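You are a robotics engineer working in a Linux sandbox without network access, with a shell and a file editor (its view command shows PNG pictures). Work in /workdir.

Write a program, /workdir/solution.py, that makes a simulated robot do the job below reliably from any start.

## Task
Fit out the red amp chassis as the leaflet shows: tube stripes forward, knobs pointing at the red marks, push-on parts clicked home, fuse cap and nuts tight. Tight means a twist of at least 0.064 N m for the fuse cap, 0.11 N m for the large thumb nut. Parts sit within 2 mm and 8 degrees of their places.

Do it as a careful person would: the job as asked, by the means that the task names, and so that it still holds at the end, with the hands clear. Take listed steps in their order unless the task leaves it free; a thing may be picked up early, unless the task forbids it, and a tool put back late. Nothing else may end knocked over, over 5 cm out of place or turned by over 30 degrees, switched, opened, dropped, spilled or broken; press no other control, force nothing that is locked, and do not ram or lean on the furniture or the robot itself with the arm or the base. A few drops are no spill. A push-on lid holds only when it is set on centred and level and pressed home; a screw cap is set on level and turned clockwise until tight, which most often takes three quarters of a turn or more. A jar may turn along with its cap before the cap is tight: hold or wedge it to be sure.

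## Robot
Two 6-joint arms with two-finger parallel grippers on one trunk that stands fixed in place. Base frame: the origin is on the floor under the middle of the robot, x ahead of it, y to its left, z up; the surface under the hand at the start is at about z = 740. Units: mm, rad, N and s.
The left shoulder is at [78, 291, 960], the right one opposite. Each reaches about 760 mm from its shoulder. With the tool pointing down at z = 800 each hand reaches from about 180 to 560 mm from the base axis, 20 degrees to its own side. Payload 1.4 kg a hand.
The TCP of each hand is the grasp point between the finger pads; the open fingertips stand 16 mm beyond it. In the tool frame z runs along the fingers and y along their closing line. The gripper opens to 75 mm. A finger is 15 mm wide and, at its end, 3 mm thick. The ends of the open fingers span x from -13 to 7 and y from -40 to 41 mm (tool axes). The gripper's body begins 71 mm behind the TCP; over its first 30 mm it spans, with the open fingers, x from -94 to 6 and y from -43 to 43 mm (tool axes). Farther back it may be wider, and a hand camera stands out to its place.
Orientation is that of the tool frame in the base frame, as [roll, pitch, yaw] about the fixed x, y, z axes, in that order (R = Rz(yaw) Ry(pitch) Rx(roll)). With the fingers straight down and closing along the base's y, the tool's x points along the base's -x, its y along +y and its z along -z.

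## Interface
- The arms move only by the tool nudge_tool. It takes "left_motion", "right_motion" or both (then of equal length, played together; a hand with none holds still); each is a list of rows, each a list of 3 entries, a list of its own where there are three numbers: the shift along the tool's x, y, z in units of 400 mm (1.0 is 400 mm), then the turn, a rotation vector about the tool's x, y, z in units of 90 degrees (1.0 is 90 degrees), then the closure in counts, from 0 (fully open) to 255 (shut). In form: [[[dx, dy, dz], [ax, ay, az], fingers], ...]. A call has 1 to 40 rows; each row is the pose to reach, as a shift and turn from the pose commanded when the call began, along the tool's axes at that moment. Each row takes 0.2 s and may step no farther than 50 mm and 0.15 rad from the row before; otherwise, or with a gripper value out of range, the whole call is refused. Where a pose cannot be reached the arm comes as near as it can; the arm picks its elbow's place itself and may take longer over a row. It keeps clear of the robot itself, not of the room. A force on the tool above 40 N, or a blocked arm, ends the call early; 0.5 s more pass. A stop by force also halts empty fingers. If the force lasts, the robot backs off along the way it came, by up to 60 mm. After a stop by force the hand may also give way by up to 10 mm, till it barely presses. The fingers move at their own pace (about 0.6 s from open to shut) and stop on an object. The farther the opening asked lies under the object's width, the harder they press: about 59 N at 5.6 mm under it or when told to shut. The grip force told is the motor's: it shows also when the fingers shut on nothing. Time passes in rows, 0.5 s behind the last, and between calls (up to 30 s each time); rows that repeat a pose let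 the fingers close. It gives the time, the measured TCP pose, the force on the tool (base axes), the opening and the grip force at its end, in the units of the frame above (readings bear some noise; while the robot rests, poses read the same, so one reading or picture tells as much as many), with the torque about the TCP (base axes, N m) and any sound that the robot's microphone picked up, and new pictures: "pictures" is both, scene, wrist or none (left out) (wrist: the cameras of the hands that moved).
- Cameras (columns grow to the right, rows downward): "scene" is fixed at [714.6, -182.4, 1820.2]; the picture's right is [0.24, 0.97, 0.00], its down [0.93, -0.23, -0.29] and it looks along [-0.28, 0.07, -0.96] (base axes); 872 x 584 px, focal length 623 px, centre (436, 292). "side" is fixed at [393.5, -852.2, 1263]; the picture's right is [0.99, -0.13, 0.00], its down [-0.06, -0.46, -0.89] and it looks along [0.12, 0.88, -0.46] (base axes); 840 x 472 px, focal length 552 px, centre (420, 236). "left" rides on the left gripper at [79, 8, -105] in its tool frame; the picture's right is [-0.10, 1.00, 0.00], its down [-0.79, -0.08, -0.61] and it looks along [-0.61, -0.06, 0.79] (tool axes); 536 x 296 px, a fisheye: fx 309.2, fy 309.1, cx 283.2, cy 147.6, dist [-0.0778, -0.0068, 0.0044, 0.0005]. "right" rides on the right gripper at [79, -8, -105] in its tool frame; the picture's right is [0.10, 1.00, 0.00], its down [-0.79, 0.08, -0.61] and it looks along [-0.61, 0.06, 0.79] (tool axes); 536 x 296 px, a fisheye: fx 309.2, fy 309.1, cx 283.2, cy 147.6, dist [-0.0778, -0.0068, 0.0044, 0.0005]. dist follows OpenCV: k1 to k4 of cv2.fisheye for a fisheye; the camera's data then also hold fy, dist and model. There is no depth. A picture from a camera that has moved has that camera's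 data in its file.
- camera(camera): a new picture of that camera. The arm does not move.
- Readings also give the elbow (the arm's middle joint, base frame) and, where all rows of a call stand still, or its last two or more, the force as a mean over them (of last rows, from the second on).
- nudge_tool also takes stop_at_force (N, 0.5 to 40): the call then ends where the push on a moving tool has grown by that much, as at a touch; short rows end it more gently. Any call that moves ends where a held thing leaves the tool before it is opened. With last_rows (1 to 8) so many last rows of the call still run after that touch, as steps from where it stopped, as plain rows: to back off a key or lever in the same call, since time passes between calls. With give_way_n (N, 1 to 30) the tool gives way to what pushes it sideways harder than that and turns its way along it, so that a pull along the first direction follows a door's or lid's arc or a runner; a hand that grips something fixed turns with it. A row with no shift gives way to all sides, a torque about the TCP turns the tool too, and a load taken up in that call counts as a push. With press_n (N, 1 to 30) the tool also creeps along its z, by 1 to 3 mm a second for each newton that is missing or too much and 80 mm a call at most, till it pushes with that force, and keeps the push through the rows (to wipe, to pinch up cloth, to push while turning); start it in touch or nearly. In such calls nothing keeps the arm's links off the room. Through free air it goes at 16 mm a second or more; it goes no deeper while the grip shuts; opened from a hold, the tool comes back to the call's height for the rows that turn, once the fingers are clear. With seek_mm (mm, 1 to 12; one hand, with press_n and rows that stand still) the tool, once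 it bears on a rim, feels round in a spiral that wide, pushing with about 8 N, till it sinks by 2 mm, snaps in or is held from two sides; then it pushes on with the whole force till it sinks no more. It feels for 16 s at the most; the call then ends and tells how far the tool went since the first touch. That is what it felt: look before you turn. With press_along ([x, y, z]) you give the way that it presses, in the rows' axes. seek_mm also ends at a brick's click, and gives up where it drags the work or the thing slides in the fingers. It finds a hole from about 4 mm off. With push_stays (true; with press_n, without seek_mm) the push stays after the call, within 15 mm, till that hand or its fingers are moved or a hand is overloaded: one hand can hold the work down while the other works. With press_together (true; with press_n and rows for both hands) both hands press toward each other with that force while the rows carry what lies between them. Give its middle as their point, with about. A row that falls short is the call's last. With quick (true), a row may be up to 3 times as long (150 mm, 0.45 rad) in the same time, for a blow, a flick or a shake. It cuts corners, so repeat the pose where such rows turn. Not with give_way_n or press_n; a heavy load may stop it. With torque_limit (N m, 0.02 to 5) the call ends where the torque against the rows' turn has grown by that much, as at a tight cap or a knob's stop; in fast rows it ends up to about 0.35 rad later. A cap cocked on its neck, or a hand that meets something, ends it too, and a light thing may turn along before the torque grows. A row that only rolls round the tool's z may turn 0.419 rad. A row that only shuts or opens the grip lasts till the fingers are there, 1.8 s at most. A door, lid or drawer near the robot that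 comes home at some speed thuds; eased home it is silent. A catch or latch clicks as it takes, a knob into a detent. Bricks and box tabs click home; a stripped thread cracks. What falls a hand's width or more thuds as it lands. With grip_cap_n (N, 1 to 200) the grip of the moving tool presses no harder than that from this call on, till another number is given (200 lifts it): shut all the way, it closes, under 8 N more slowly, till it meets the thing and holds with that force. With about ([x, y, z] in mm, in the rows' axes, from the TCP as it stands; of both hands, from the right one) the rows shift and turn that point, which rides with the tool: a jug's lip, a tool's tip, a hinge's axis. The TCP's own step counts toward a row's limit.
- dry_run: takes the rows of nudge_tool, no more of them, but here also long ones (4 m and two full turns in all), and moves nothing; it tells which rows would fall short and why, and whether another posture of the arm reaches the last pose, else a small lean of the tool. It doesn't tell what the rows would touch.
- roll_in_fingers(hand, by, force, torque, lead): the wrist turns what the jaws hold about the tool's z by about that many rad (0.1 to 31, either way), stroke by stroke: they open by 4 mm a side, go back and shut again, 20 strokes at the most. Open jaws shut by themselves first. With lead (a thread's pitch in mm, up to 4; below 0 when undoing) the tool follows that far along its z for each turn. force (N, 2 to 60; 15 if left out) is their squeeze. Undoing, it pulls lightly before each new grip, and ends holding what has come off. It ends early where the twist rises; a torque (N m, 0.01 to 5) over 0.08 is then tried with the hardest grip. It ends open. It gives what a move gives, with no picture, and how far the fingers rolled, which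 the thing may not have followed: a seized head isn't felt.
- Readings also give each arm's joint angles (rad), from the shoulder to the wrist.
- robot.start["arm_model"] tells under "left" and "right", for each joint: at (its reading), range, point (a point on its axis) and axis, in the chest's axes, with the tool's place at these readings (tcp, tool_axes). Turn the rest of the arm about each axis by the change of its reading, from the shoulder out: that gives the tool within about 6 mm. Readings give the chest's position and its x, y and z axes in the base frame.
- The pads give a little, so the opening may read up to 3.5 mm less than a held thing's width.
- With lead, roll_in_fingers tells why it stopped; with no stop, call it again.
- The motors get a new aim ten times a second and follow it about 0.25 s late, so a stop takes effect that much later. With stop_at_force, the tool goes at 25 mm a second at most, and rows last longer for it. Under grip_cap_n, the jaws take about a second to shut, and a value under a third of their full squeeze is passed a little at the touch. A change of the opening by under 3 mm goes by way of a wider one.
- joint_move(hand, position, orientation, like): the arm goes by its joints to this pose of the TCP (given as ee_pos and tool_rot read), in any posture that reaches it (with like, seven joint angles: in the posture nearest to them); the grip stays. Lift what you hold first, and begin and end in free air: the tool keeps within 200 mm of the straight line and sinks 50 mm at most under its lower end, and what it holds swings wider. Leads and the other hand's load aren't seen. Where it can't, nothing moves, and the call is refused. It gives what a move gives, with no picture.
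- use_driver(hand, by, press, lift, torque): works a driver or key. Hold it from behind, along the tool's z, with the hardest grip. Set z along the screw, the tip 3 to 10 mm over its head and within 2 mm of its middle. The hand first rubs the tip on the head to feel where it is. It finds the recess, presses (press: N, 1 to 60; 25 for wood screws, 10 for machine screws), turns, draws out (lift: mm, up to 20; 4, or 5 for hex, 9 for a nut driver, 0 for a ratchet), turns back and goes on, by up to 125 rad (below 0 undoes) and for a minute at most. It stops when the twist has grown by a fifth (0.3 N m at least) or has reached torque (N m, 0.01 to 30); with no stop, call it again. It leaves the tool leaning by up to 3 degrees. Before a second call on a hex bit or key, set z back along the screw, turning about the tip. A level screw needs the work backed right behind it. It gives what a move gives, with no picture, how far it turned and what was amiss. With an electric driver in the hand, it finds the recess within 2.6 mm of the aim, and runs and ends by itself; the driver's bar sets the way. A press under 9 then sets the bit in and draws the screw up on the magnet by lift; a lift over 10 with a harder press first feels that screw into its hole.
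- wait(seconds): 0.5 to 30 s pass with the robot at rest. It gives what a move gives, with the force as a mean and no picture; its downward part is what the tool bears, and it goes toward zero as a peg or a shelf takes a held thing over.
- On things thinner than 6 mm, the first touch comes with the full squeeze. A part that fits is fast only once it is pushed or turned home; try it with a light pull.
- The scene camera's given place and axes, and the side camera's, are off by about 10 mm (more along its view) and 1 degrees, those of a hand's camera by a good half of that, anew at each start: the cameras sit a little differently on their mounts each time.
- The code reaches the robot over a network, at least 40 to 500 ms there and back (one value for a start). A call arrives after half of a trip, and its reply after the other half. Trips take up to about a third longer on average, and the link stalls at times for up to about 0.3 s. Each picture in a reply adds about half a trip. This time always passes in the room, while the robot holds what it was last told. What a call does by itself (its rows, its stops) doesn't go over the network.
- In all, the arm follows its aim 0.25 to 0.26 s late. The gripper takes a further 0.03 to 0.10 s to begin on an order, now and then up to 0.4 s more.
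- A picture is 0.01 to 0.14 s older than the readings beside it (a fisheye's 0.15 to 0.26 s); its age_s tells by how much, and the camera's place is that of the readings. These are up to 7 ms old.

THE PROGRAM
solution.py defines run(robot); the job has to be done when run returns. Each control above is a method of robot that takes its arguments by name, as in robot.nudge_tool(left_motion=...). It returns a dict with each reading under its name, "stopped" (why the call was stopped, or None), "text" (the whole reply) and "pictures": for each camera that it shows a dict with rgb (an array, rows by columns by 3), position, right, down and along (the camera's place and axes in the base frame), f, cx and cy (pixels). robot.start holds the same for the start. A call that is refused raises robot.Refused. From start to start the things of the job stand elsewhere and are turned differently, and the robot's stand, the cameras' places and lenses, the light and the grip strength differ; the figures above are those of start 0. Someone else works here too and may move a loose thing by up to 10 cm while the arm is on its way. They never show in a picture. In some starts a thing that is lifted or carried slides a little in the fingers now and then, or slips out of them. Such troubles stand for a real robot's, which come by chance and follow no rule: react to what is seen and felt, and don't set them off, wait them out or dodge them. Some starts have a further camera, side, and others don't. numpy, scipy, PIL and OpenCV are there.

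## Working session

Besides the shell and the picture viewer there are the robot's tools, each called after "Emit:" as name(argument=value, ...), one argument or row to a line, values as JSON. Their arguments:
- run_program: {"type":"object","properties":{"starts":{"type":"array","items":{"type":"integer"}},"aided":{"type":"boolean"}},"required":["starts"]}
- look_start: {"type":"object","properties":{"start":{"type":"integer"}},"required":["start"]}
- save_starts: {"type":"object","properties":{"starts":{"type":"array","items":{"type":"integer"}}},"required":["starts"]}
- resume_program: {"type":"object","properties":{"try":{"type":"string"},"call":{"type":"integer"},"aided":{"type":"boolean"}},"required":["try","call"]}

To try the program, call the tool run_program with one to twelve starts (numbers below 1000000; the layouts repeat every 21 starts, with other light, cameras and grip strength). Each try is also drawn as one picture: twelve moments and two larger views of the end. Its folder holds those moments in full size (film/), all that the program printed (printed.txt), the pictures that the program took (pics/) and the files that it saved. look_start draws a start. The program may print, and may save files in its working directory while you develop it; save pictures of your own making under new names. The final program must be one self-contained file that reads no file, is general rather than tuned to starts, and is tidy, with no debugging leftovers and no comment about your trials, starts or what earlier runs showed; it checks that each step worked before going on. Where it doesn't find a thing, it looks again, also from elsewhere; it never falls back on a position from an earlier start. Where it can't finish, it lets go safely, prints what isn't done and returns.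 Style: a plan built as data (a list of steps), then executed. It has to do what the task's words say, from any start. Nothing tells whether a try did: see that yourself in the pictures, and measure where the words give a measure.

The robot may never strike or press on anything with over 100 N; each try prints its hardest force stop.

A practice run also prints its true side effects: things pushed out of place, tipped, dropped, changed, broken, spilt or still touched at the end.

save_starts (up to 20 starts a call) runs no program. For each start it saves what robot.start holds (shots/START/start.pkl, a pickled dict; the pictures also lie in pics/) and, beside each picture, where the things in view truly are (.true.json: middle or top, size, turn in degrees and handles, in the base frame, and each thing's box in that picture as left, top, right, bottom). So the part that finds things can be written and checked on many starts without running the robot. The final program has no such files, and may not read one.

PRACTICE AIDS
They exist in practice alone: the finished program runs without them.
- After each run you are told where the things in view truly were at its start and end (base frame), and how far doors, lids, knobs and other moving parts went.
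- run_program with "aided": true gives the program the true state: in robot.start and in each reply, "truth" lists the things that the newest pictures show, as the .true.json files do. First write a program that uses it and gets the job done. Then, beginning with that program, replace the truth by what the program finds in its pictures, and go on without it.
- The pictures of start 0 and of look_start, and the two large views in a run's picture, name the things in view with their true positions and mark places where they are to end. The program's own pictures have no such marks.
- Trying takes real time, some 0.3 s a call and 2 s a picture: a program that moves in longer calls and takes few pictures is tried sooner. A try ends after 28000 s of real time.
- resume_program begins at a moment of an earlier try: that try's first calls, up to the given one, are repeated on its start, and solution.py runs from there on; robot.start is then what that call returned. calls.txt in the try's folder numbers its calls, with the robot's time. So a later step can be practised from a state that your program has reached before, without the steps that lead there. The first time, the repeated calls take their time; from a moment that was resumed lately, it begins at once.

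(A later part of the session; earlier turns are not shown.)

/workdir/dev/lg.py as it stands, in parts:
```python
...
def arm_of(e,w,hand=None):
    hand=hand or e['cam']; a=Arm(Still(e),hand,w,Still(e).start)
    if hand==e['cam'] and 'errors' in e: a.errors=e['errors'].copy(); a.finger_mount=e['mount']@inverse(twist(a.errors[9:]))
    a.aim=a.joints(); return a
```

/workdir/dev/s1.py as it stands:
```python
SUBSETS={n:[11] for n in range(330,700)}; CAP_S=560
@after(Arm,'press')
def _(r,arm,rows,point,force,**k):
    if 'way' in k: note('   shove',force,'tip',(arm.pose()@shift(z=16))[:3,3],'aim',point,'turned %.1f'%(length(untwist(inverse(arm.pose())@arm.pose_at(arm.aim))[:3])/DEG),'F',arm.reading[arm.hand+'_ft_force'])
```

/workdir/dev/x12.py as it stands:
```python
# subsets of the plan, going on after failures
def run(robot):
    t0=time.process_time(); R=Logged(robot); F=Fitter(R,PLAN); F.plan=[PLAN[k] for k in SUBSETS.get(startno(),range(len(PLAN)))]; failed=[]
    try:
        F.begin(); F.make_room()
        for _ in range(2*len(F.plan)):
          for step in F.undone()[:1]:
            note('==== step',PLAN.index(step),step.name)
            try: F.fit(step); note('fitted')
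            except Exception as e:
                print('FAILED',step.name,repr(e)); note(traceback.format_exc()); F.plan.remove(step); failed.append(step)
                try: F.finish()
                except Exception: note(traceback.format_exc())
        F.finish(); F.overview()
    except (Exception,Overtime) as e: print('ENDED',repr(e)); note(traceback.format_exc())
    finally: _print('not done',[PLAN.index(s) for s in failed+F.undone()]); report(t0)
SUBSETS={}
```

```bash
cd /workdir && cp -r src dev/src_030_shove && cp dev/src_029/*.py src/ && sed -i 's/F.begin(); F.make_room()/F.begin()/' dev/x12.py && sed -i 's/a=Arm(Still(e),hand,w,Still(e).start)/a=Arm(Still(e),hand,w)/' dev/lg.py; echo "SUBSETS={}" > dev/s1.py; cat src/p1_geometry.py src/p2_pictures.py
```

```text
"""Fit out the amp chassis as its leaflet shows.

The world frame is that of the grey board (x away from the robot, y to its left, z as in the
base frame). Every part has its origin under its middle, z along its axis and, when it is
fitted, the axes of the chassis. Units are mm, rad and N.
"""
import copy
import re
from collections import Counter
from contextlib import suppress
from dataclasses import dataclass, field

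import cv2
import numpy as np
from scipy.ndimage import gaussian_filter
from scipy.optimize import least_squares
from scipy.spatial.transform import Rotation

DEG = np.pi / 180
X, Y, Z = 0, 1, 2


class Trouble(Exception):
    """A step did not work and may be tried again."""


class Lost(Exception):
    """The job cannot go on."""


class Blocked(Trouble):
    """There is no clear way for the arm."""


class Astray(Trouble):
    """A part is not felt to go in."""


class Tight(Trouble):
    """A turn has met the twist at which it was to stop."""


# ---------------------------------------------------------------- poses and kinematics

def turn(axis, angle):
    """Rotation(s) about a coordinate axis, as 4 x 4 matrices."""
    angle = np.asarray(angle, float)
    i, j = (axis + 1) % 3, (axis + 2) % 3
    pose = np.zeros(angle.shape + (4, 4))
    pose[..., axis, axis] = pose[..., 3, 3] = 1
    pose[..., i, i] = pose[..., j, j] = np.cos(angle)
    pose[..., j, i] = np.sin(angle)
    pose[..., i, j] = -pose[..., j, i]
    return pose


def shift(x=0, y=0, z=0):
    """Translation(s), as 4 x 4 matrices."""
    x, y, z = np.broadcast_arrays(x, y, z)
    pose = np.zeros(x.shape + (4, 4)) + np.eye(4)
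    pose[..., 0, 3], pose[..., 1, 3], pose[..., 2, 3] = x, y, z
    return pose


def twist(vector):
    """The pose(s) of a rotation vector followed by a translation."""
    vector = np.asarray(vector, float)
    pose = shift(vector[..., 3], vector[..., 4], vector[..., 5])
    turns = Rotation.from_rotvec(vector[..., :3].reshape(-1, 3)).as_matrix()
    pose[..., :3, :3] = turns.reshape(vector.shape[:-1] + (3, 3))
    return pose


def untwist(pose):
    return np.concatenate([Rotation.from_matrix(pose[..., :3, :3]).as_rotvec(), pose[..., :3, 3]], -1)


def inverse(pose):
    result = np.zeros_like(pose)
    result[..., :3, :3] = np.swapaxes(pose[..., :3, :3], -1, -2)
    result[..., :3, 3:] = -result[..., :3, :3] @ pose[..., :3, 3:]
    result[..., 3, 3] = 1
    return result


def carry(pose, points):
    """Points (n x 3) moved by one pose, or by each of several."""
    return np.asarray(points, float) @ np.swapaxes(pose[..., :3, :3], -1, -2) + pose[..., None, :3, 3]


def framed(axes, place):
    """The pose with the nearest true rotation to these axes (columns)."""
    left, _, right = np.linalg.svd(np.asarray(axes, float))
    pose = shift(*place)
    pose[:3, :3] = left @ right
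    return pose


def about(pose, motion):
    """A motion given in the frame of pose, as a motion of the world."""
    return pose @ motion @ inverse(pose)


def length(vectors):
    return np.linalg.norm(vectors, axis=-1)


def unit(vectors):
    return vectors / (length(vectors)[..., None] + 1e-12)


def resampled(path, way, marks):
    """The rows of a path at some marks along its way."""
    return np.transpose([np.interp(marks, way, column) for column in np.transpose(path)])


def wrapped(angle):
    return (angle + np.pi) % (2 * np.pi) - np.pi


def heading(pose, axis=X):
    return np.arctan2(pose[..., 1, axis], pose[..., 0, axis])


def spread(turn_xyz, shift_xyz):
    """A pose covariance from deviations in degrees and in mm."""
    return np.diag(np.r_[np.broadcast_to(turn_xyz, 3) * DEG, np.broadcast_to(shift_xyz, 3)] ** 2)


def recast(cov, frame):
    """A pose covariance given in some frame, in the axes in which that frame's pose is given."""
    lever = np.eye(6)
    lever[3:, :3] = np.cross(np.eye(3), frame[:3, 3])
    change = lever @ np.kron(np.eye(2), frame[:3, :3])
    return change @ cov @ change.T


SIDE = {"left": 1, "right": -1}
SHOULDER = {hand: np.array([60., 300 * side, 960]) for hand, side in SIDE.items()}
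LINKS = [(Z, (0, 0, 0)), (Y, (20, 0, 0)), (Y, (0, 0, 264)), (Y, (-60, 0, 245)), (X, (0, 0, 73.8)), (Z, (0, 0, 0))]
FLANGE = np.array([44, 0, 166.6])
LOWEST = np.array([-2.5, -1.5, 0.04, -1.535, -1.535, -2.059])
HIGHEST = np.array([2.5, 2.05, 3.0, 1.535, 1.535, 2.059])
HIGHEST_AT_EASE = np.minimum(HIGHEST, (9, 9, 9, 1.42, 9, 9))
STRAIGHT_ELBOW = np.arctan2(60, 245)
STIFFNESS = np.array([80, 80, 80, 10, 10, 10]) * 1000.
GIVE = np.array([0, .09, .1, .38, .79, 0]) * DEG / 100
DOWN = np.diag([-1., 1, -1, 1])


def joint_frames(q):
    frames, pose = [], np.eye(4)
    for k, (axis, place) in enumerate(LINKS):
        pose = pose @ shift(*place) @ turn(axis, q[..., k])
        frames.append(pose)
    return frames


def forward(q):
    """The tool's pose(s) from the shoulder."""
    return joint_frames(np.asarray(q, float))[-1] @ shift(*FLANGE)


def backward(pose):
    """The joint angles for tool pose(s) from the shoulder; out of reach, the elbow is straight."""
    wrist = pose[..., :3, 3] - pose[..., :3, :3] @ FLANGE
    swing = np.arctan2(wrist[..., 1], wrist[..., 0])
    axes = turn(Z, -swing) @ pose
    pitch = np.arctan2(axes[..., 0, 2], axes[..., 2, 2]) % (2 * np.pi)
    out = np.hypot(wrist[..., 0], wrist[..., 1]) - 20 - 73.8 * np.sin(pitch)
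    up = wrist[..., 2] - 73.8 * np.cos(pitch)
    forearm = np.hypot(245, 60)
    bend = np.arccos(np.clip((out ** 2 + up ** 2 - 264 ** 2 - forearm ** 2) / (2 * 264 * forearm), -1, 1))
    lean = np.arctan2(out, up) - np.arctan2(forearm * np.sin(bend), 264 + forearm * np.cos(bend))
    elbow = bend + STRAIGHT_ELBOW
    return np.stack([swing, lean, elbow, pitch - lean - elbow, np.arcsin(np.clip(-axes[..., 1, 2], -1, 1)),
                     np.arctan2(axes[..., 1, 0], axes[..., 1, 1])], -1)


def leeway(q):
    """How far the joints are from their limits, the elbow from being straight and the wrist from the robot's beam."""
    upper, fore = q[..., 1], q[..., 1] + q[..., 2]
    ahead = (20 + 264 * np.sin(upper) + 245 * np.sin(fore) - 60 * np.cos(fore)) * np.cos(q[..., 0])
    up = 264 * np.cos(upper) + 245 * np.cos(fore) + 60 * np.sin(fore)
    beam = np.hypot(np.maximum(ahead - 105, 0), np.maximum(up + 98, 0)) - 50
    limits = np.minimum(q - LOWEST, HIGHEST_AT_EASE - q).min(-1)
    return np.min([limits, (q[..., 2] - STRAIGHT_ELBOW - .2) / 3, beam / 300], 0)


def joint_torques(q, point, force):
    """The joint torques that press with a force at a point, both from the shoulder."""
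    return np.stack([(np.cross(point - frame[..., :3, 3], force) * frame[..., :3, axis]).sum(-1)
                     for frame, (axis, _) in zip(joint_frames(q), LINKS)], -1)


def sag(q):
    """How far the hand's weight bends each joint beyond its reading."""
    return GIVE * joint_torques(q, carry(joint_frames(q)[-1], [(0, 0, 70)])[..., 0, :], (0, 0, -1))


def pointing(place, yaw, pitch):
    """The tool pose(s) at a place, with the fingers swung forward from straight down."""
    return shift(*place) @ turn(Z, yaw) @ turn(Y, -np.asarray(pitch)) @ DOWN
# ---------------------------------------------------------------- pictures and edge fitting

COLOURS = dict(red=(110, 35, 28), cream=(190, 175, 115), white=(205, 190, 150), board=(85, 88, 88), mat=(118, 122, 122),
               ring=(175, 115, 58), wood=(185, 150, 90), black=(25, 22, 18), mark=(190, 40, 25),
               ink=(90, 80, 55), shade=(60, 35, 22), bark=(110, 70, 32), hole=(45, 28, 15),
               finger=(45, 42, 32), behind=(150, 130, 90), paper=(205, 185, 145))
POINT, TANGENT, INWARD, CONTRAST, WIDTH = slice(0, 3), slice(3, 6), slice(6, 9), slice(9, 12), 12


def tone(rgb):
    return np.log(np.asarray(rgb, np.float32) + 12)


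def edges(points, tangent, inward, inside=None, outside=None, width=0):
    """Samples of a step between two colours (any two, if none is named) or, with a width, of a line."""
    points = np.atleast_2d(points)
    samples = np.zeros((len(points), 13))
    samples[:, POINT], samples[:, TANGENT], samples[:, INWARD], samples[:, WIDTH] = points, tangent, inward, width
    if inside:
        samples[:, CONTRAST] = tone(COLOURS[inside]) - tone(COLOURS[outside])
    return samples


def straight(start, end, inward, inside=None, outside=None, step=8, width=0):
    start, way = np.array(start, float), np.subtract(end, start)
    count = max(1, round(length(way) / step))
    return edges(start + (np.arange(count)[:, None] + .5) / count * way, unit(way), inward, inside, outside, width)


def spokes(count, first=0):
    angles = first + np.arange(count) * 2 * np.pi / count
    return np.c_[np.cos(angles), np.sin(angles), np.zeros(count)]


def circle(centre, radius, inside=None, outside=None, count=20):
    out = spokes(count)
    return edges(centre + radius * out, np.cross([0, 0, 1], out), -out, inside, outside)


def sample(image, pixels):
    grid = pixels.reshape(-1, 2).astype(np.float32)
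    grid = np.pad(grid, ((0, -len(grid) % 512), (0, 0))).reshape(-1, 512, 2)
    if not len(grid):
        return np.zeros(pixels.shape[:-1] + image.shape[2:], np.float32)
    values = cv2.remap(image, grid, None, cv2.INTER_LINEAR, borderMode=cv2.BORDER_REPLICATE)
    return values.reshape((-1,) + image.shape[2:])[:pixels.size // 2].reshape(pixels.shape[:-1] + image.shape[2:])


class Picture:
    """One picture, its lens and the present estimate of its camera's pose."""

    def __init__(self, data):
        self.rgb, self.focal, self.fisheye = data["rgb"], data["f"], list(data.get("dist", []))
        self.centre = np.array([data["cx"], data["cy"]])
        self.told = framed(np.transpose([data["right"], data["down"], data["along"]]), data["position"])
        self.size = np.array(self.rgb.shape[1::-1])
        self.sharp = cv2.GaussianBlur(tone(self.rgb), (0, 0), .6)
        self.covered = np.zeros(self.rgb.shape[:2], np.uint8)
        self.assume(self.told, spread(1, 12))

    def assume(self, pose, cov):
        self.pose, self.cov = self.guess, self.guess_cov = pose, cov

    def shrunk(self, factor):
        small = copy.copy(self)
        small.rgb, small.covered = (cv2.resize(image, None, fx=factor, fy=factor, interpolation=cv2.INTER_AREA)
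                                    for image in (self.rgb, self.covered))
        small.focal, small.centre, small.size = self.focal * factor, (self.centre + .5) * factor - .5, np.array(small.rgb.shape[1::-1])
        small.sharp = cv2.GaussianBlur(tone(small.rgb), (0, 0), .5)
        return small

    def project(self, points):
        """The pixels of points given in the camera's frame."""
        if not self.fisheye:
            return points[..., :2] / np.maximum(points[..., 2:], 1) * self.focal + self.centre
        radius = np.hypot(points[..., 0], points[..., 1]) + 1e-9
        angle = np.arctan2(radius, points[..., 2])
        return points[..., :2] * (self.focal * angle * self.bending(angle) / radius)[..., None] + self.centre

    def bending(self, angle):
        return np.polyval([*self.fisheye[::-1], 1], np.minimum(angle ** 2, 2.5))

    def pixels(self, points):
        return self.project((np.asarray(points, float) - self.pose[:3, 3]) @ self.pose[:3, :3])

    def rays(self, pixels):
        flat = (np.asarray(pixels, float) - self.centre) / self.focal
        radius = length(flat) + 1e-12
        angle = np.arctan(radius)
        if self.fisheye:
            for _ in range(8):
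                angle = radius / self.bending(angle)
        rays = np.concatenate([flat * (np.sin(angle) / radius)[..., None], np.cos(angle)[..., None]], -1)
        return rays @ self.pose[:3, :3].T

    def hits(self, pixels, height):
        rays = self.rays(pixels)
        return self.pose[:3, 3] + rays * (height - self.pose[2, 3]) / np.minimum(rays[..., 2:], -1e-3)

    def shows(self, pixels):
        inside = ((pixels > 3) & (pixels < self.size - 4)).all(-1)
        index = np.clip(pixels, 0, self.size - 1).astype(int)
        return inside & (self.covered[index[..., 1], index[..., 0]] == 0)

    def trace(self, samples, seen):
        """For edge samples under the pose(s) seen from the camera: pixel, inward normal, pixels per mm."""
        here, ahead, inward = (self.project(carry(seen, samples[:, POINT] + step))
                               for step in (0, .2 * samples[:, TANGENT], .2 * samples[:, INWARD]))
        normal = unit((ahead - here)[..., ::-1] * [-1, 1])
        scale = (normal * (inward - here)).sum(-1) * 5
        return here, normal * np.sign(scale)[..., None], np.abs(scale)

    def match(self, samples, seen, reach):
        """The likeliest edge within reach pixels across each sample: its pixel, normal and weight."""
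        here, normal, scale = self.trace(samples, seen)
        steps = np.arange(-reach - 4, reach + 4.01, .5)
        profile = sample(self.sharp, here[:, None] + steps[:, None] * normal[:, None])
        size = length(samples[:, CONTRAST])[:, None]
        value = (profile * samples[:, None, CONTRAST]).sum(-1) / np.maximum(size, .01) ** 2
        narrow = value[:, 8:-8] - (value[:, 4:-12] + value[:, 12:-4]) / 2
        broad = (value[:, 7:-9] + value[:, 8:-8] + value[:, 9:-7]) / 3 - (value[:, :-16] + value[:, 16:]) / 2
        span = (samples[:, WIDTH] * scale)[:, None]
        response = np.select([size == 0, span == 0, span < 2.2],
                             [length(profile[:, 10:-6] - profile[:, 6:-10]), value[:, 10:-6] - value[:, 6:-10], narrow],
                             broad)
        steps, before, middle, after = steps[9:-9], response[:, :-2], response[:, 1:-1], response[:, 2:]
        merit = np.where((middle >= before) & (middle > after),
                         np.minimum(middle, .5) * (1 - .5 * (steps / reach) ** 2), -1)
        best = np.arange(len(samples)), merit.argmax(1)
        before, middle, after = before[best], middle[best], after[best]
        offset = steps[best[1]] + np.clip(.25 * (before - after) / np.minimum(before - 2 * middle + after, -1e-6), -.5, .5)
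        return here + offset[:, None] * normal, normal, np.where(merit[best] > .06, np.minimum(middle / .3, 1), 0)

    def agreement(self, samples, seen):
        """How well step edges fit under each of many poses, forgiving a few pixels."""
        here, normal, _ = self.trace(samples, seen)
        contrast = samples[:, CONTRAST] / (length(samples[:, CONTRAST])[:, None] ** 2 + 1e-9)
        soft = cv2.GaussianBlur(self.sharp, (0, 0), 1.9)
        step = sample(soft, here + 3 * normal) - sample(soft, here - 3 * normal)
        return (np.clip((step * contrast).sum(-1), 0, .7) * self.shows(here)).sum(-1)

    def evidence(self):
        """What this picture alone says of its camera: a pose and the information on it."""
        gain = np.linalg.inv(self.cov)
        information = gain - np.linalg.inv(self.guess_cov) + np.linalg.inv(spread(20, 100))
        offset = np.linalg.solve(information, gain @ untwist(inverse(self.guess) @ self.pose))
        return self.guess @ twist(offset), information


@dataclass(eq=False)
class Body:
    """A rigid thing: its shape, its pose and the covariance of that pose in its own axes."""
    shape: object
    pose: np.ndarray
    cov: np.ndarray


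def adjust(picture, bodies, reaches=(6, 4, 3, 2, 2), hidden=None):
    """Fit the camera and the bodies to the picture's edges. Gives (samples, samples that fit) per body."""
    members = [picture] + bodies
    priors = [picture.guess] + [body.pose for body in bodies]
    gains = [np.linalg.inv(cov) for cov in [picture.guess_cov] + [body.cov for body in bodies]]
    blocks = [slice(6 * k, 6 * k + 6) for k in range(len(members))]
    outlines = [None] * len(bodies)
    for stage, reach in enumerate(reaches):
        matches = []
        for k, body in enumerate(bodies):
            seen = inverse(picture.pose) @ body.pose
            if stage in (0, len(reaches) - 2):
                samples = body.shape.outline(inverse(seen)[:3, 3])
                here, _, scale = picture.trace(samples, seen)
                samples = samples[picture.shows(here) & (scale > .1) & (carry(seen, samples[:, POINT])[:, 2] > 20)]
                if hidden:
                    samples = samples[~hidden(carry(body.pose, samples[:, POINT]), picture.pose[:3, 3], body)]
                outlines[k] = samples
            matches.append((outlines[k][:, POINT], *picture.match(outlines[k], seen, reach)))
        for _ in range(3):
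            system, pull, counts = np.zeros((6 * len(members),) * 2), np.zeros(6 * len(members)), []
            for member, prior, gain, block in zip(members, priors, gains, blocks):
                system[block, block] = gain
                pull[block] = gain @ untwist(inverse(prior) @ member.pose)
            for body, (points, found, normal, weight), block in zip(bodies, matches, blocks[1:]):
                seen = inverse(picture.pose) @ body.pose
                local = carry(seen, points)
                misses = ((picture.project(local + np.eye(4, 3, -1)[:, None] * .01) - found) * normal).sum(-1)
                miss, slope = misses[0], (misses[1:] - misses[0]).T / .01
                rows = np.zeros((len(points), len(pull)))
                rows[:, :6] = -np.c_[np.cross(local, slope), slope]
                rows[:, block] = np.c_[np.cross(points, slope @ seen[:3, :3]), slope @ seen[:3, :3]]
                trust = weight / (1 + (miss / (.25 * reach)) ** 2) / (.45 * reach) ** 2
                system += rows.T @ (rows * trust[:, None])
                pull += rows.T @ (trust * miss)
                counts.append((len(points), float((weight * (np.abs(miss) < 1)).sum())))
            change = -np.linalg.solve(system, pull)
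            for member, block in zip(members, blocks):
                member.pose = member.pose @ twist(change[block])
    cov = np.linalg.inv(system)
    for member, block in zip(members, blocks):
        member.cov = cov[block, block]
    return counts


def grid(*axes):
    return np.stack(np.meshgrid(*axes, indexing="ij"), -1).reshape(-1, len(axes))


def aim_roughly(picture, bodies, swing, roll):
    """Turn the camera's estimate by up to swing and roll degrees to where the bodies' edges fit best."""
    steps = np.arange(-swing * DEG, swing * DEG, 4 / picture.focal)
    turns = twist(grid(steps, steps, np.arange(-roll, roll + .1, 1.5) * DEG, [0], [0], [0]))
    score = np.zeros(len(turns))
    for body in bodies:
        seen = inverse(picture.pose) @ body.pose
        samples = body.shape.outline(inverse(seen)[:3, 3])
        samples = samples[(samples[:, WIDTH] == 0) & (carry(seen, samples[:, POINT])[:, 2] > 20)][::2]
        for first in range(0, len(turns), 1000):
            score[first:first + 1000] += picture.agreement(samples, inverse(turns[first:first + 1000]) @ seen)
    picture.pose = picture.pose @ turns[score.argmax()]


def slide_roughly(pictures, body, reach, swing, step):
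    """Slide a body by up to reach and turn it by up to swing degrees to where its edges fit best."""
    steps = np.arange(-(reach // step), reach // step + 1) * step
    x, y, yaw = grid(steps, steps, np.arange(-swing, swing + .1, 2) * DEG).T
    poses = shift(x, y) @ body.pose @ turn(Z, yaw)
    score = np.zeros(len(poses))
    for picture in pictures:
        samples = body.shape.outline(carry(inverse(body.pose), [picture.pose[:3, 3]])[0])
        samples = samples[samples[:, WIDTH] == 0]
        samples = samples[::len(samples) // 80 + 1]
        for first in range(0, len(poses), 1000):
            score[first:first + 1000] += picture.agreement(samples, inverse(picture.pose) @ poses[first:first + 1000])
    body.pose = poses[score.argmax()]
```

```bash
cd /workdir && cat src/p3_shapes.py; awk 'length>140 {print FILENAME":"FNR": "length}' src/*.py | wc -l;  awk 'length>130 {print FILENAME":"FNR": "length}' src/*.py | wc -l; awk 'length>120' src/*.py | wc -l
```

```text
# ---------------------------------------------------------------- shapes

TABLE, BOARD, DECK = 740., 749., 806.
TABLE_EDGE = -258
TUBE_ROW, PANEL_ROW = -10.2, -68.3
NOVAL_TOP, OCTAL_TOP = 817.7, 820.9
NOVALS, OCTALS, SHAFTS, POSTS = (138., 90.), (8., -46., -103.), (110., 50., -10.), (50., -152.)
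LAMP, FUSE_HOLDER = -75., -135.
GREY = (1 / 3, 1 / 3, 1 / 3)
BIG_RINGS, SMALL_RINGS = [(50, -235), (50, -310), (-25, -310)], [(30, 300), (30, 235)]
FUSE_STAND, JEWEL_RING, NUT_PINS = (-25, -235), (-100, -300), [(-160, -200), (-160, -260)]


def box(x0, x1, y0, y1, z0, z1):
    """A solid: its middle, its half sizes along x and y, a radius added to those, its half height."""
    return [(x0 + x1) / 2, (y0 + y1) / 2, (z0 + z1) / 2, abs(x1 - x0) / 2, abs(y1 - y0) / 2, 0, (z1 - z0) / 2]


def post(x, y, radius, z0, z1):
    return [x, y, (z0 + z1) / 2, 0, 0, radius, (z1 - z0) / 2]


@dataclass(eq=False)
class Fixture:
    """A shape whose edges are the same from every side."""
    samples: np.ndarray
    solids: list

    def outline(self, eye):
        return self.samples


def chassis_shape():
    parts = [straight((x, -160, DECK), (x, 160, DECK), (way, 0, 0), "cream", "red") for x, way in ((-94.3, 1), (-41.6, -1))]
    parts += [straight((-90, side * 165.2, DECK), (-46, side * 165.2, DECK), (0, -side, 0), "cream", "red", 4) for side in (1, -1)]
    parts += [circle((TUBE_ROW, y, OCTAL_TOP), 16.8, "white", "shade") for y in OCTALS[:2]]
    parts += [circle((TUBE_ROW, y, NOVAL_TOP), 11.85, "white", "shade") for y in NOVALS]
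    for y in OCTALS:
        parts.append(np.delete(circle((TUBE_ROW, y, OCTAL_TOP), 3.6, "black", "white", 8), 4, 0))
        parts += [edges((TUBE_ROW, y, OCTAL_TOP) + 8.73 * spokes(8, np.pi / 8), np.eye(3)[k], np.eye(3)[1 - k], "ink", "white", 1.2)
                  for k in (0, 1)]
    for y in OCTALS + NOVALS:
        parts.append(straight((-29.4, y, DECK), (-35.4, y, DECK), (0, 1, 0), "white", "red", 2, 1.6))
        parts.append(edges((-37.7 if y in OCTALS else -34.8, y, DECK), (0, 1, 0), (1, 0, 0), "white", "red"))
    for y in SHAFTS:
        out = turn(Z, np.r_[-5:0, 1:6] * 26.8 * DEG)[:, :3, X]
        parts.append(edges((PANEL_ROW, y, DECK) + 20 * out, out, np.cross([0, 0, 1], out), "ink", "cream", .4))
        parts += [straight((-42.9, y + side * 3.6, DECK), (-47.3, y + side * 1.1, DECK), (0, -side, 0), "mark", "cream", 2.5)
                  for side in (1, -1)]
    solids = [box(-95, 95, -170, 170, BOARD, DECK), box(36, 90, -147, -53, DECK, 872), box(40, 86, -38, 32, DECK, 858),
              post(66, 100, 18, DECK, 855), post(PANEL_ROW, LAMP, 8.5, DECK, 814.5),
              post(PANEL_ROW, FUSE_HOLDER, 9, DECK, 817), post(PANEL_ROW, FUSE_HOLDER, 6, DECK, 824)]
    solids += [post(TUBE_ROW, y, 17, DECK, OCTAL_TOP) for y in OCTALS] + [post(TUBE_ROW, y, 12, DECK, NOVAL_TOP) for y in NOVALS]
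    solids += [post(PANEL_ROW, y, 3, DECK, 820) for y in SHAFTS]
    solids += [post(TUBE_ROW, y, radius, DECK, top) for y in POSTS for radius, top in ((5, 920), (2.5, 933))]
    return Fixture(np.vstack(parts), solids)


def board_shape():
    parts = [straight((x, -355, BOARD), (x, 355, BOARD), (way, 0, 0), "mat", "wood", 15) for x, way in ((-210, 1), (110, -1))]
    parts += [straight((-205, side * 360, BOARD), (105, side * 360, BOARD), (0, -side, 0), "mat", "wood", 12) for side in (1, -1)]
    solids = [box(15, 290, -700, -470, TABLE, 850), box(15, 290, 490, 720, TABLE, 850),
              post(*FUSE_STAND, 8.5, BOARD, 761), post(*JEWEL_RING, 9, BOARD, 758)]
    solids += [post(*place, 2.5, BOARD, 754) for place in NUT_PINS]
    solids += [box(-197, -137, side * 51, side * 60, BOARD, 761) for side in (1, -1)]
    for places, outer, inner, top in ((BIG_RINGS, 18.9, 10, 765.9), (SMALL_RINGS, 13.8, 6.7, 759.6)):
        for place in places:
            parts += [circle((*place, top), inner, "hole", "ring", 12), circle((*place, top), outer, "ring", "bark", 12)]
            solids.append(post(*place, outer, BOARD, top))
    return Fixture(np.vstack(parts), solids)


def easel_shape():
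    """The leaflet on its stand, with the origin under the middle of its lower edge."""
    lean = shift(z=TABLE + 6) @ turn(Y, 30 * DEG)
    parts = []
    for corners, inside, outside, step in (([(210, 300), (210, 0), (-210, 0), (-210, 300), (210, 300)], "paper", "wood", 25),
                                           ([(-187, 10), (-187, 78), (-65, 78), (-65, 10)], "red", "paper", 12),
                                           ([(59, 65), (85, 33), (-25, 12), (-45, 53)], "red", "paper", 16),
                                           ([(181, 231), (189, 213), (109, 192), (99, 217)], "red", "paper", 16)):
        corners = carry(lean, [(0, y, up) for y, up in corners])
        parts += [straight(start, end, np.cross(unit(end - start), lean[:3, X]), inside, outside, step)
                  for start, end in zip(corners, corners[1:])]
    levels = 262 * np.linspace(0, 1, 18) ** 1.7
    solids = [box(low * np.tan(30 * DEG), 190, -211, 211, TABLE + low, TABLE + 6 + high) for low, high in zip(levels, levels[1:])]
    return Fixture(np.vstack(parts), solids)


# Mean and deviation of brightness against the floor, of redness and of yellowness, all as logarithms.
MATERIALS = dict(black=((-1.05, .1, .14), (.36, .06, .1)), glass=((-.11, .035, .1), (.19, .035, .05)),
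                 silver=((-.12, .07, .09), (.22, .055, .09)), brown=((-.5, .42, .38), (.28, .1, .13)),
                 green=((-.26, -.58, .62), (.23, .3, .18)), brass=((-.1, .25, .82), (.5, .08, .22)),
                 white=((.25, .08, .13), (.3, .05, .08)), moss=((-.5, -.24, .29), (.25, .08, .08)),
                 chrome=((-.25, .05, .08), (.55, .06, .1)))
MIRRORING, HIGHLIGHT = dict(silver=.6, chrome=.5), ((.65, .08, .12), (.3, .05, .08))
TELLING = dict(green=3.5, line=4)
EDGE = -1


def patches(points, normal, area, material):
    """Features that are pieces of a surface: place, normal, area, material."""
    points = np.atleast_2d(points)
    return np.column_stack([points, np.broadcast_to(normal, points.shape), np.full(len(points), area * TELLING.get(material, 1)),
                            np.full(len(points), [*MATERIALS, "line"].index(material))])


def creases(corners, step):
    """Features along a line through corners: place, tangent, length, EDGE."""
    pieces = []
    for start, end in zip(corners, corners[1:]):
        samples = straight(start, end, 0, step=step)
        pieces += [(*row[:6], length(np.subtract(end, start)) / len(samples), EDGE) for row in samples]
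    return np.array(pieces)


@dataclass
class Grip:
    """A way to hold a part; angles are in degrees."""
    band: tuple                   # between which heights
    width: float
    spins: tuple = None           # at which turns about the part's axis, if not at all
    slants: tuple = (0, 130)      # between which angles to the part's axis


@dataclass(eq=False)
class Kind:
    """A kind of part: a turned profile and perhaps a straight-sided block."""
    name: str
    profile: list             # from the bottom: z, radius, material from there on
    rims: list                # z and radius of the circles that show as edges
    grips: list
    tilts: tuple              # the tilts at which it comes to rest; the second is the one to lay it down at
    depths: tuple             # how far beyond the TCP it may be held
    asides: tuple = (0,)      # how far from its axis it may be held
    block: tuple = None       # corners (anticlockwise), bottom, top, material
    lines: tuple = ()         # marks on the block's top: start, end, width, colour
    holes: tuple = ()         # in the block's top: y, radius
    stripe: tuple = None      # between which heights it runs, and at which radius
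    marking: tuple = (GREY, .25, .7, -3)   # a mark's colour, the share of it that may be faint, its full contrast, the log odds without it
    rolls: dict = field(default_factory=dict)    # at which spins it rests at a tilt, if that matters
    holders: tuple = ([(9e3, 0)], 0, 0)    # their places, within which distance they hold it, how high over the board
    toppled: float = .95      # how much evidence for any pose but the upright one counts
    squeeze: float = 45
    least: float = 8          # the score under which a find is not believed
    hole: float = 0           # the radius of the hole that tells its closed end from its open one

    def __post_init__(self):
        self.levels, self.radii = np.array([entry[:2] for entry in self.profile], float).T
        self.height, self.radius = self.levels[-1], self.radii.max()
        self.middle = np.array([0, 0, self.height / 2])
        self.keyed = bool(self.stripe or self.block)
        self.variants = turn(Z, np.arange(0, 360, 3 if self.stripe else 360) * DEG)
        self.flip = about(shift(*self.middle), turn(Y, np.pi))
        if self.hole:
            self.variants = np.array([np.eye(4), self.flip])
        self.bore = np.interp(np.arange(-1, self.height + 1, .5) + .25, self.levels, self.radii, 0, 0).astype(np.float32)
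        step = max(self.height / 24, 2)
        self.solids, wall, fixed = [], [], []
        for (z0, r0, material), (z1, r1, _) in zip(self.profile, self.profile[1:]):
            span = np.hypot(z1 - z0, r1 - r0)
            if z1 > z0 and r0 + r1:
                self.solids.append(post(0, 0, max(r0, r1), z0, z1))
                count = int(span / step) + 1
                wall += [(z0 + t * (z1 - z0), r0 + t * (r1 - r0), (z1 - z0) / span, (r0 - r1) / span, span / count)
                         for t in (np.arange(count) + .5) / count if material != "pins"]
            if material in MATERIALS:
                count = int(span / step / 2) + 1
                for k, t in enumerate((np.arange(count) + .5) / count):
                    z, r = z0 + t * (z1 - z0), r0 + t * (r1 - r0)
                    out = spokes(int(np.pi * r / step) + 1, k)
                    fixed.append(patches(r * out + (0, 0, z), (out * (z1 - z0) + (0, 0, r0 - r1)) / span,
                                         2 * np.pi * r * span / count / len(out), material))
        for z, r in self.rims:
            rim = circle((0, 0, z), r, count=max(int(2 * np.pi * r / step), 10))
            fixed.append(np.c_[rim[:, :6], np.tile((2 * np.pi * r / len(rim), EDGE), (len(rim), 1))])
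        self.wall = np.array(wall, np.float32).reshape(-1, 5)
        self.shoulders = np.zeros((0, 14), np.float32)
        for (z0, r0, _), (z, r, _), (z1, r1, _) in zip(self.profile, self.profile[1:], self.profile[2:]):
            if z0 < z < z1 and r0 > r > r1:
                rim = circle((0, 0, z), r, count=max(int(2 * np.pi * r / step), 10))
                normals = [-rim[:, INWARD] * rise + (0, 0, fall) for rise, fall in ((z - z0, r0 - r), (z1 - z, r - r1))]
                rim = np.column_stack([rim[:, :6], np.tile((2 * np.pi * r / len(rim), EDGE), (len(rim), 1)), *normals])
                self.shoulders = np.vstack([self.shoulders, rim]).astype(np.float32)
        rings = {*zip(self.levels, self.radii), *map(tuple, self.wall[::2, :2])}
        self.hull = np.vstack([r * spokes(12 if r else 1) + (0, 0, z) for z, r in rings])
        self.marks = np.zeros((0, 13))
        self.fixed = np.vstack(fixed + (self.add_block() if self.block else [])).astype(np.float32)
        self.extent = np.ptp(self.hull, axis=0).max()
        self.materials = np.intersect1d(self.fixed[:, 7], range(len(MATERIALS))).astype(int)

    def add_block(self):
        corners, bottom, top, material = self.block
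        ring = np.array(corners + corners[:1], float)
        step = max(np.ptp(ring, axis=0).max() / 40, 2.5)
        self.faces = unit(np.diff(ring, axis=0)[:, ::-1] * (1, -1))
        self.faces = np.c_[self.faces, (self.faces * ring[1:]).sum(1)].astype(np.float32)
        self.solids.append(box(ring[:, X].min(), ring[:, X].max(), ring[:, Y].min(), ring[:, Y].max(), bottom, top))
        rings = [np.c_[ring, np.full(len(ring), z)] for z in (bottom, top)]
        self.hull = np.vstack([self.hull, *rings])
        features = [creases(line, step) for line in [*rings, *zip(rings[0][1:], rings[1][1:])]]
        for face, start, end in zip(self.faces, ring, ring[1:]):
            middles = straight((*start, (bottom + top) / 2), (*end, (bottom + top) / 2), 0, step=2 * step)[:, POINT]
            area = length(end - start) * (top - bottom) / len(middles)
            features += [patches(middles, (*face[:2], 0), area, material)] if material else []
        marks = [circle((0, y, top), radius, "black", "white", 8) for y, radius in self.holes]
        if self.holes:
            face = grid(np.linspace(-20, 20, 5), np.linspace(-110, 110, 23), [top])
            face = face[(np.abs(face[:, X]) > 17) | ((np.abs(face[:, Y]) > 85) & (face[:, X] != 0))]
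            features += [patches(face[k::2], (0, 0, 1), 70, shine) for k, shine in enumerate(("white", "silver"))]
        for start, end, width, colour in self.lines:
            start, end = np.array((*start, top)), np.array((*end, top))
            marks.append(straight(start, end, np.cross((0, 0, 1), unit(end - start)), colour,
                                  "black" if colour == "white" else "white", 1.5 * step, width))
            features += [] if self.holes else [patches(straight(start, end, 0, step=2)[:, POINT], (0, 0, 1), 8, "line")]
        self.marks = np.vstack([self.marks, *marks])
        return features

    def contains(self, x, y, z):
        """Which points lie clearly inside."""
        inside = np.hypot(x, y) < self.bore[np.clip(2 * z + 2, 0, len(self.bore) - 1).astype(int)] - .6
        if self.block:
            within = (z > self.block[1] + .3) & (z < self.block[2] - .3)
            for face in self.faces:
                within &= x * face[0] + y * face[1] < face[2] - .4
            inside |= within
        return inside

    def features(self, eyes):
        """What each eye sees of it: places, directions, sizes across the line of sight, materials."""
        eyes = eyes.astype(np.float32)[:, None]
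        z, r, out, up, span = np.tile(self.wall, (2, 1)).T
        grazing = (r - up * (eyes[..., Z] - z) / out) / (length(eyes[..., :2]) + 1e-3)
        sides = np.repeat(np.float32([1, -1]), len(self.wall))
        angle = np.arctan2(eyes[..., Y], eyes[..., X]) + sides * np.arccos(np.clip(grazing, -1, 1))
        cos, sin = np.cos(angle), np.sin(angle)
        contour = np.stack(np.broadcast_arrays(r * cos, r * sin, z, -up * cos, -up * sin, out, span * (np.abs(grazing) < 1),
                                               np.float32(EDGE)), -1)
        shoulders, views = np.tile(self.shoulders[:, :8], (len(eyes), 1, 1)), eyes - self.shoulders[:, POINT]
        shoulders[..., 6] *= (views * self.shoulders[:, 8:11]).sum(-1) * (views * self.shoulders[:, 11:]).sum(-1) < 0
        features = np.concatenate([contour, shoulders, np.broadcast_to(self.fixed, (len(eyes),) + self.fixed.shape)], 1)
        points, directions, materials = features[..., :3], features[..., 3:6], features[0, :, 7].astype(int)
        views = unit(eyes - points)
        facing = np.einsum("...k,...k", views, directions)
        sizes = features[..., 6] * np.where(materials == EDGE, np.sqrt(np.maximum(1 - facing ** 2, 0)), np.maximum(facing - .15, 0))
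        for distance in (2.5, 7, 14, 25):
            sizes *= ~self.contains(*np.moveaxis(points + distance * views, -1, 0))
        return points, directions, sizes, materials

    def outline(self, eye):
        points, directions, sizes, materials = self.features(eye[None])
        chosen = (materials == EDGE) & (sizes[0] > .7)
        points, tangents = points[0, chosen], directions[0, chosen]
        samples = edges(points, tangents, unit(np.cross(tangents, eye - points)))
        return np.vstack([samples, self.marks]) if eye[Z] > self.height + 10 else samples


OCTAL_PINS = [(0, 0, "pins"), (0, 9.5, "pins")]
PREAMP = Kind("preamp tube", [(0, 0, "pins"), (0, 6, "pins"), (7, 6, "glass"), (7, 9.5, "glass"), (9, 10.5, "glass"),
                              (44, 10.5, None), (49, 8.5, None), (53, 3, "pins"), (56, 0, None)],
              [(7.5, 10), (43, 10.5)], [Grip((12, 44), 21)], (0, 90, 72), (2, 9), stripe=(14, 40, 10.6), marking=((2, 0, -1), .5, .16, -3), holders=(SMALL_RINGS, 7, 3.2), least=6)
POWER = Kind("power tube", OCTAL_PINS + [(14.5, 9.5, "black"), (14.5, 16, "black"), (35, 16, None), (35, 14.3, "glass"), (72, 14.3, None),
                                         (79, 12, None), (84, 6, None), (85, 0, None)],
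             [(14.5, 16), (35, 15.5), (71, 14.3)], [Grip((37, 72), 28.6)], (0, 92, 74, 102), (-4, 5), stripe=(16, 33, 16.2), holders=(BIG_RINGS, 8, 2.4), least=13)
RECTIFIER = Kind("rectifier", OCTAL_PINS + [(14.5, 9.5, "brown"), (14.5, 16, "brown"), (35.5, 16, None), (35.5, 14.3, "glass"), (50, 17.3, "glass"),
                                            (61, 19.3, "glass"), (68, 19.5, "glass"), (77, 17.5, "glass"), (88, 12.8, None),
                                            (97, 12.8, None), (103, 8, None), (105, 0, None)],
                 [(14.5, 16), (35.5, 15.5)], [Grip((56, 74), 38.5)], (0, 87, 77, 100), (-8, 3), stripe=(16, 34, 16.2), holders=(BIG_RINGS, 8, 2.4), least=15)
SHIELD = Kind("shield", [(0, 0, None), (0, 13.5, "silver"), (66, 13.5, None), (66, 0, None)],
              [(0, 13.3), (66, 13.2), (66, 6)], [Grip((24, 66), 27)], (0, 90), (-2, 7), least=9, hole=6, marking=(GREY, .5, .2, -1.5))
KNOB = Kind("knob", [(0, 0, "black"), (0, 10.5, "black"), (9, 10.5, "black"), (10.5, 7, None), (10.5, 0, None), (20, 0, None)],
            [(0, 10.5)], [Grip((3, 10), 21, (345, 0, 15, 165, 180, 195), (0, 50)), Grip((11, 20), 30, (75, 90, 105, 255, 270, 285), (0, 50)),
                          Grip((0, 14), 30, None, (60, 180))], (0, 110, 29, 180), (7, 10, 13),
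            block=([(-13, -5.5), (2, -5.5), (17, -1.3), (17, 1.3), (2, 5.5), (-13, 5.5)], 11, 20, "black"),
            lines=[((0, 0), (16, 0), 1.8, "white")], rolls={110: (-71, 71), 90: (-52, 52, -125, 125), 74: (180,), 29: (0,)}, toppled=.85)
FUSE = Kind("fuse", [(0, 0, None), (0, 3.1, None), (6.5, 3.1, "white"), (25.5, 3.1, None), (32, 3.1, None), (32, 0, None)],
            [(0, 3.1), (32, 3.1)], [Grip((20, 32), 6.2)], (0, 90), (8, 11, 14), holders=([FUSE_STAND], 6, 0), least=1.3)
JEWEL = Kind("jewel", [(0, 0, "chrome"), (0, 3.5, "chrome"), (7, 3.5, "chrome"), (7, 8.5, "chrome"), (14, 8.5, None), (14, 7, "green"),
                       (17.5, 4.8, "green"), (19, 0, None)],
             [(0, 3.5), (7, 8.5), (14, 8.5), (14, 7)], [Grip((7, 14), 17, None, (0, 180)), Grip((10, 14), 17, None, (0, 180))], (0, 90, 49, 137, 180), (8, 11, 13), holders=([JEWEL_RING], 6, 0), toppled=.85, least=4)
CAP = Kind("fuse cap", [(0, 0, "black"), (0, 9.3, "black"), (23, 9.3, None), (23, 0, None)],
           [(0, 9.3), (23, 9.2)], [Grip((6, 23), 18.6)], (0, 90), (4, 9), toppled=.7)
NUT = Kind("thumb nut", [(0, 0, "brass"), (0, 5.5, "brass"), (4, 5.5, "brass"), (4, 10, "brass"), (11, 10, "brass"),
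                         (11, 3, None), (11, 0, None)],
           [(4, 10), (11, 9.8), (11, 2.5)], [Grip((4, 11), 20, None, (0, 180))], (0, 90, 35, 180), (10, 11, 12), holders=(NUT_PINS, 6, 0), toppled=.9)
GUARD = Kind("guard", [(0, 0, None), (11, 0, None)], [], [Grip((0, 11), 48, (90, 270))], (0,), (8, 11), (-85, -40, 0, 40, 85),
             block=([(-24, -114), (24, -114), (24, 114), (-24, 114)], 0, 11, None), holes=[(-101, 3), (101, 3)],
             lines=[((-15, y), (15, y), 3.6, "black") for y in range(-77, 78, 11)], holders=([(-167, 0)], 45, 12), squeeze=60, least=18)
BALL = [(35 - 25.5 * np.cos(angle), 25.5 * np.sin(angle), "moss") for angle in np.arange(60, 181, 20) * DEG]
DISH = Kind("dish", [(0, 0, None), (22, 0, None)] + BALL, [], [], (0,), (),
            block=([(-32, -32), (32, -32), (32, 32), (-32, 32)], 0, 23, None))
15
46
112
```

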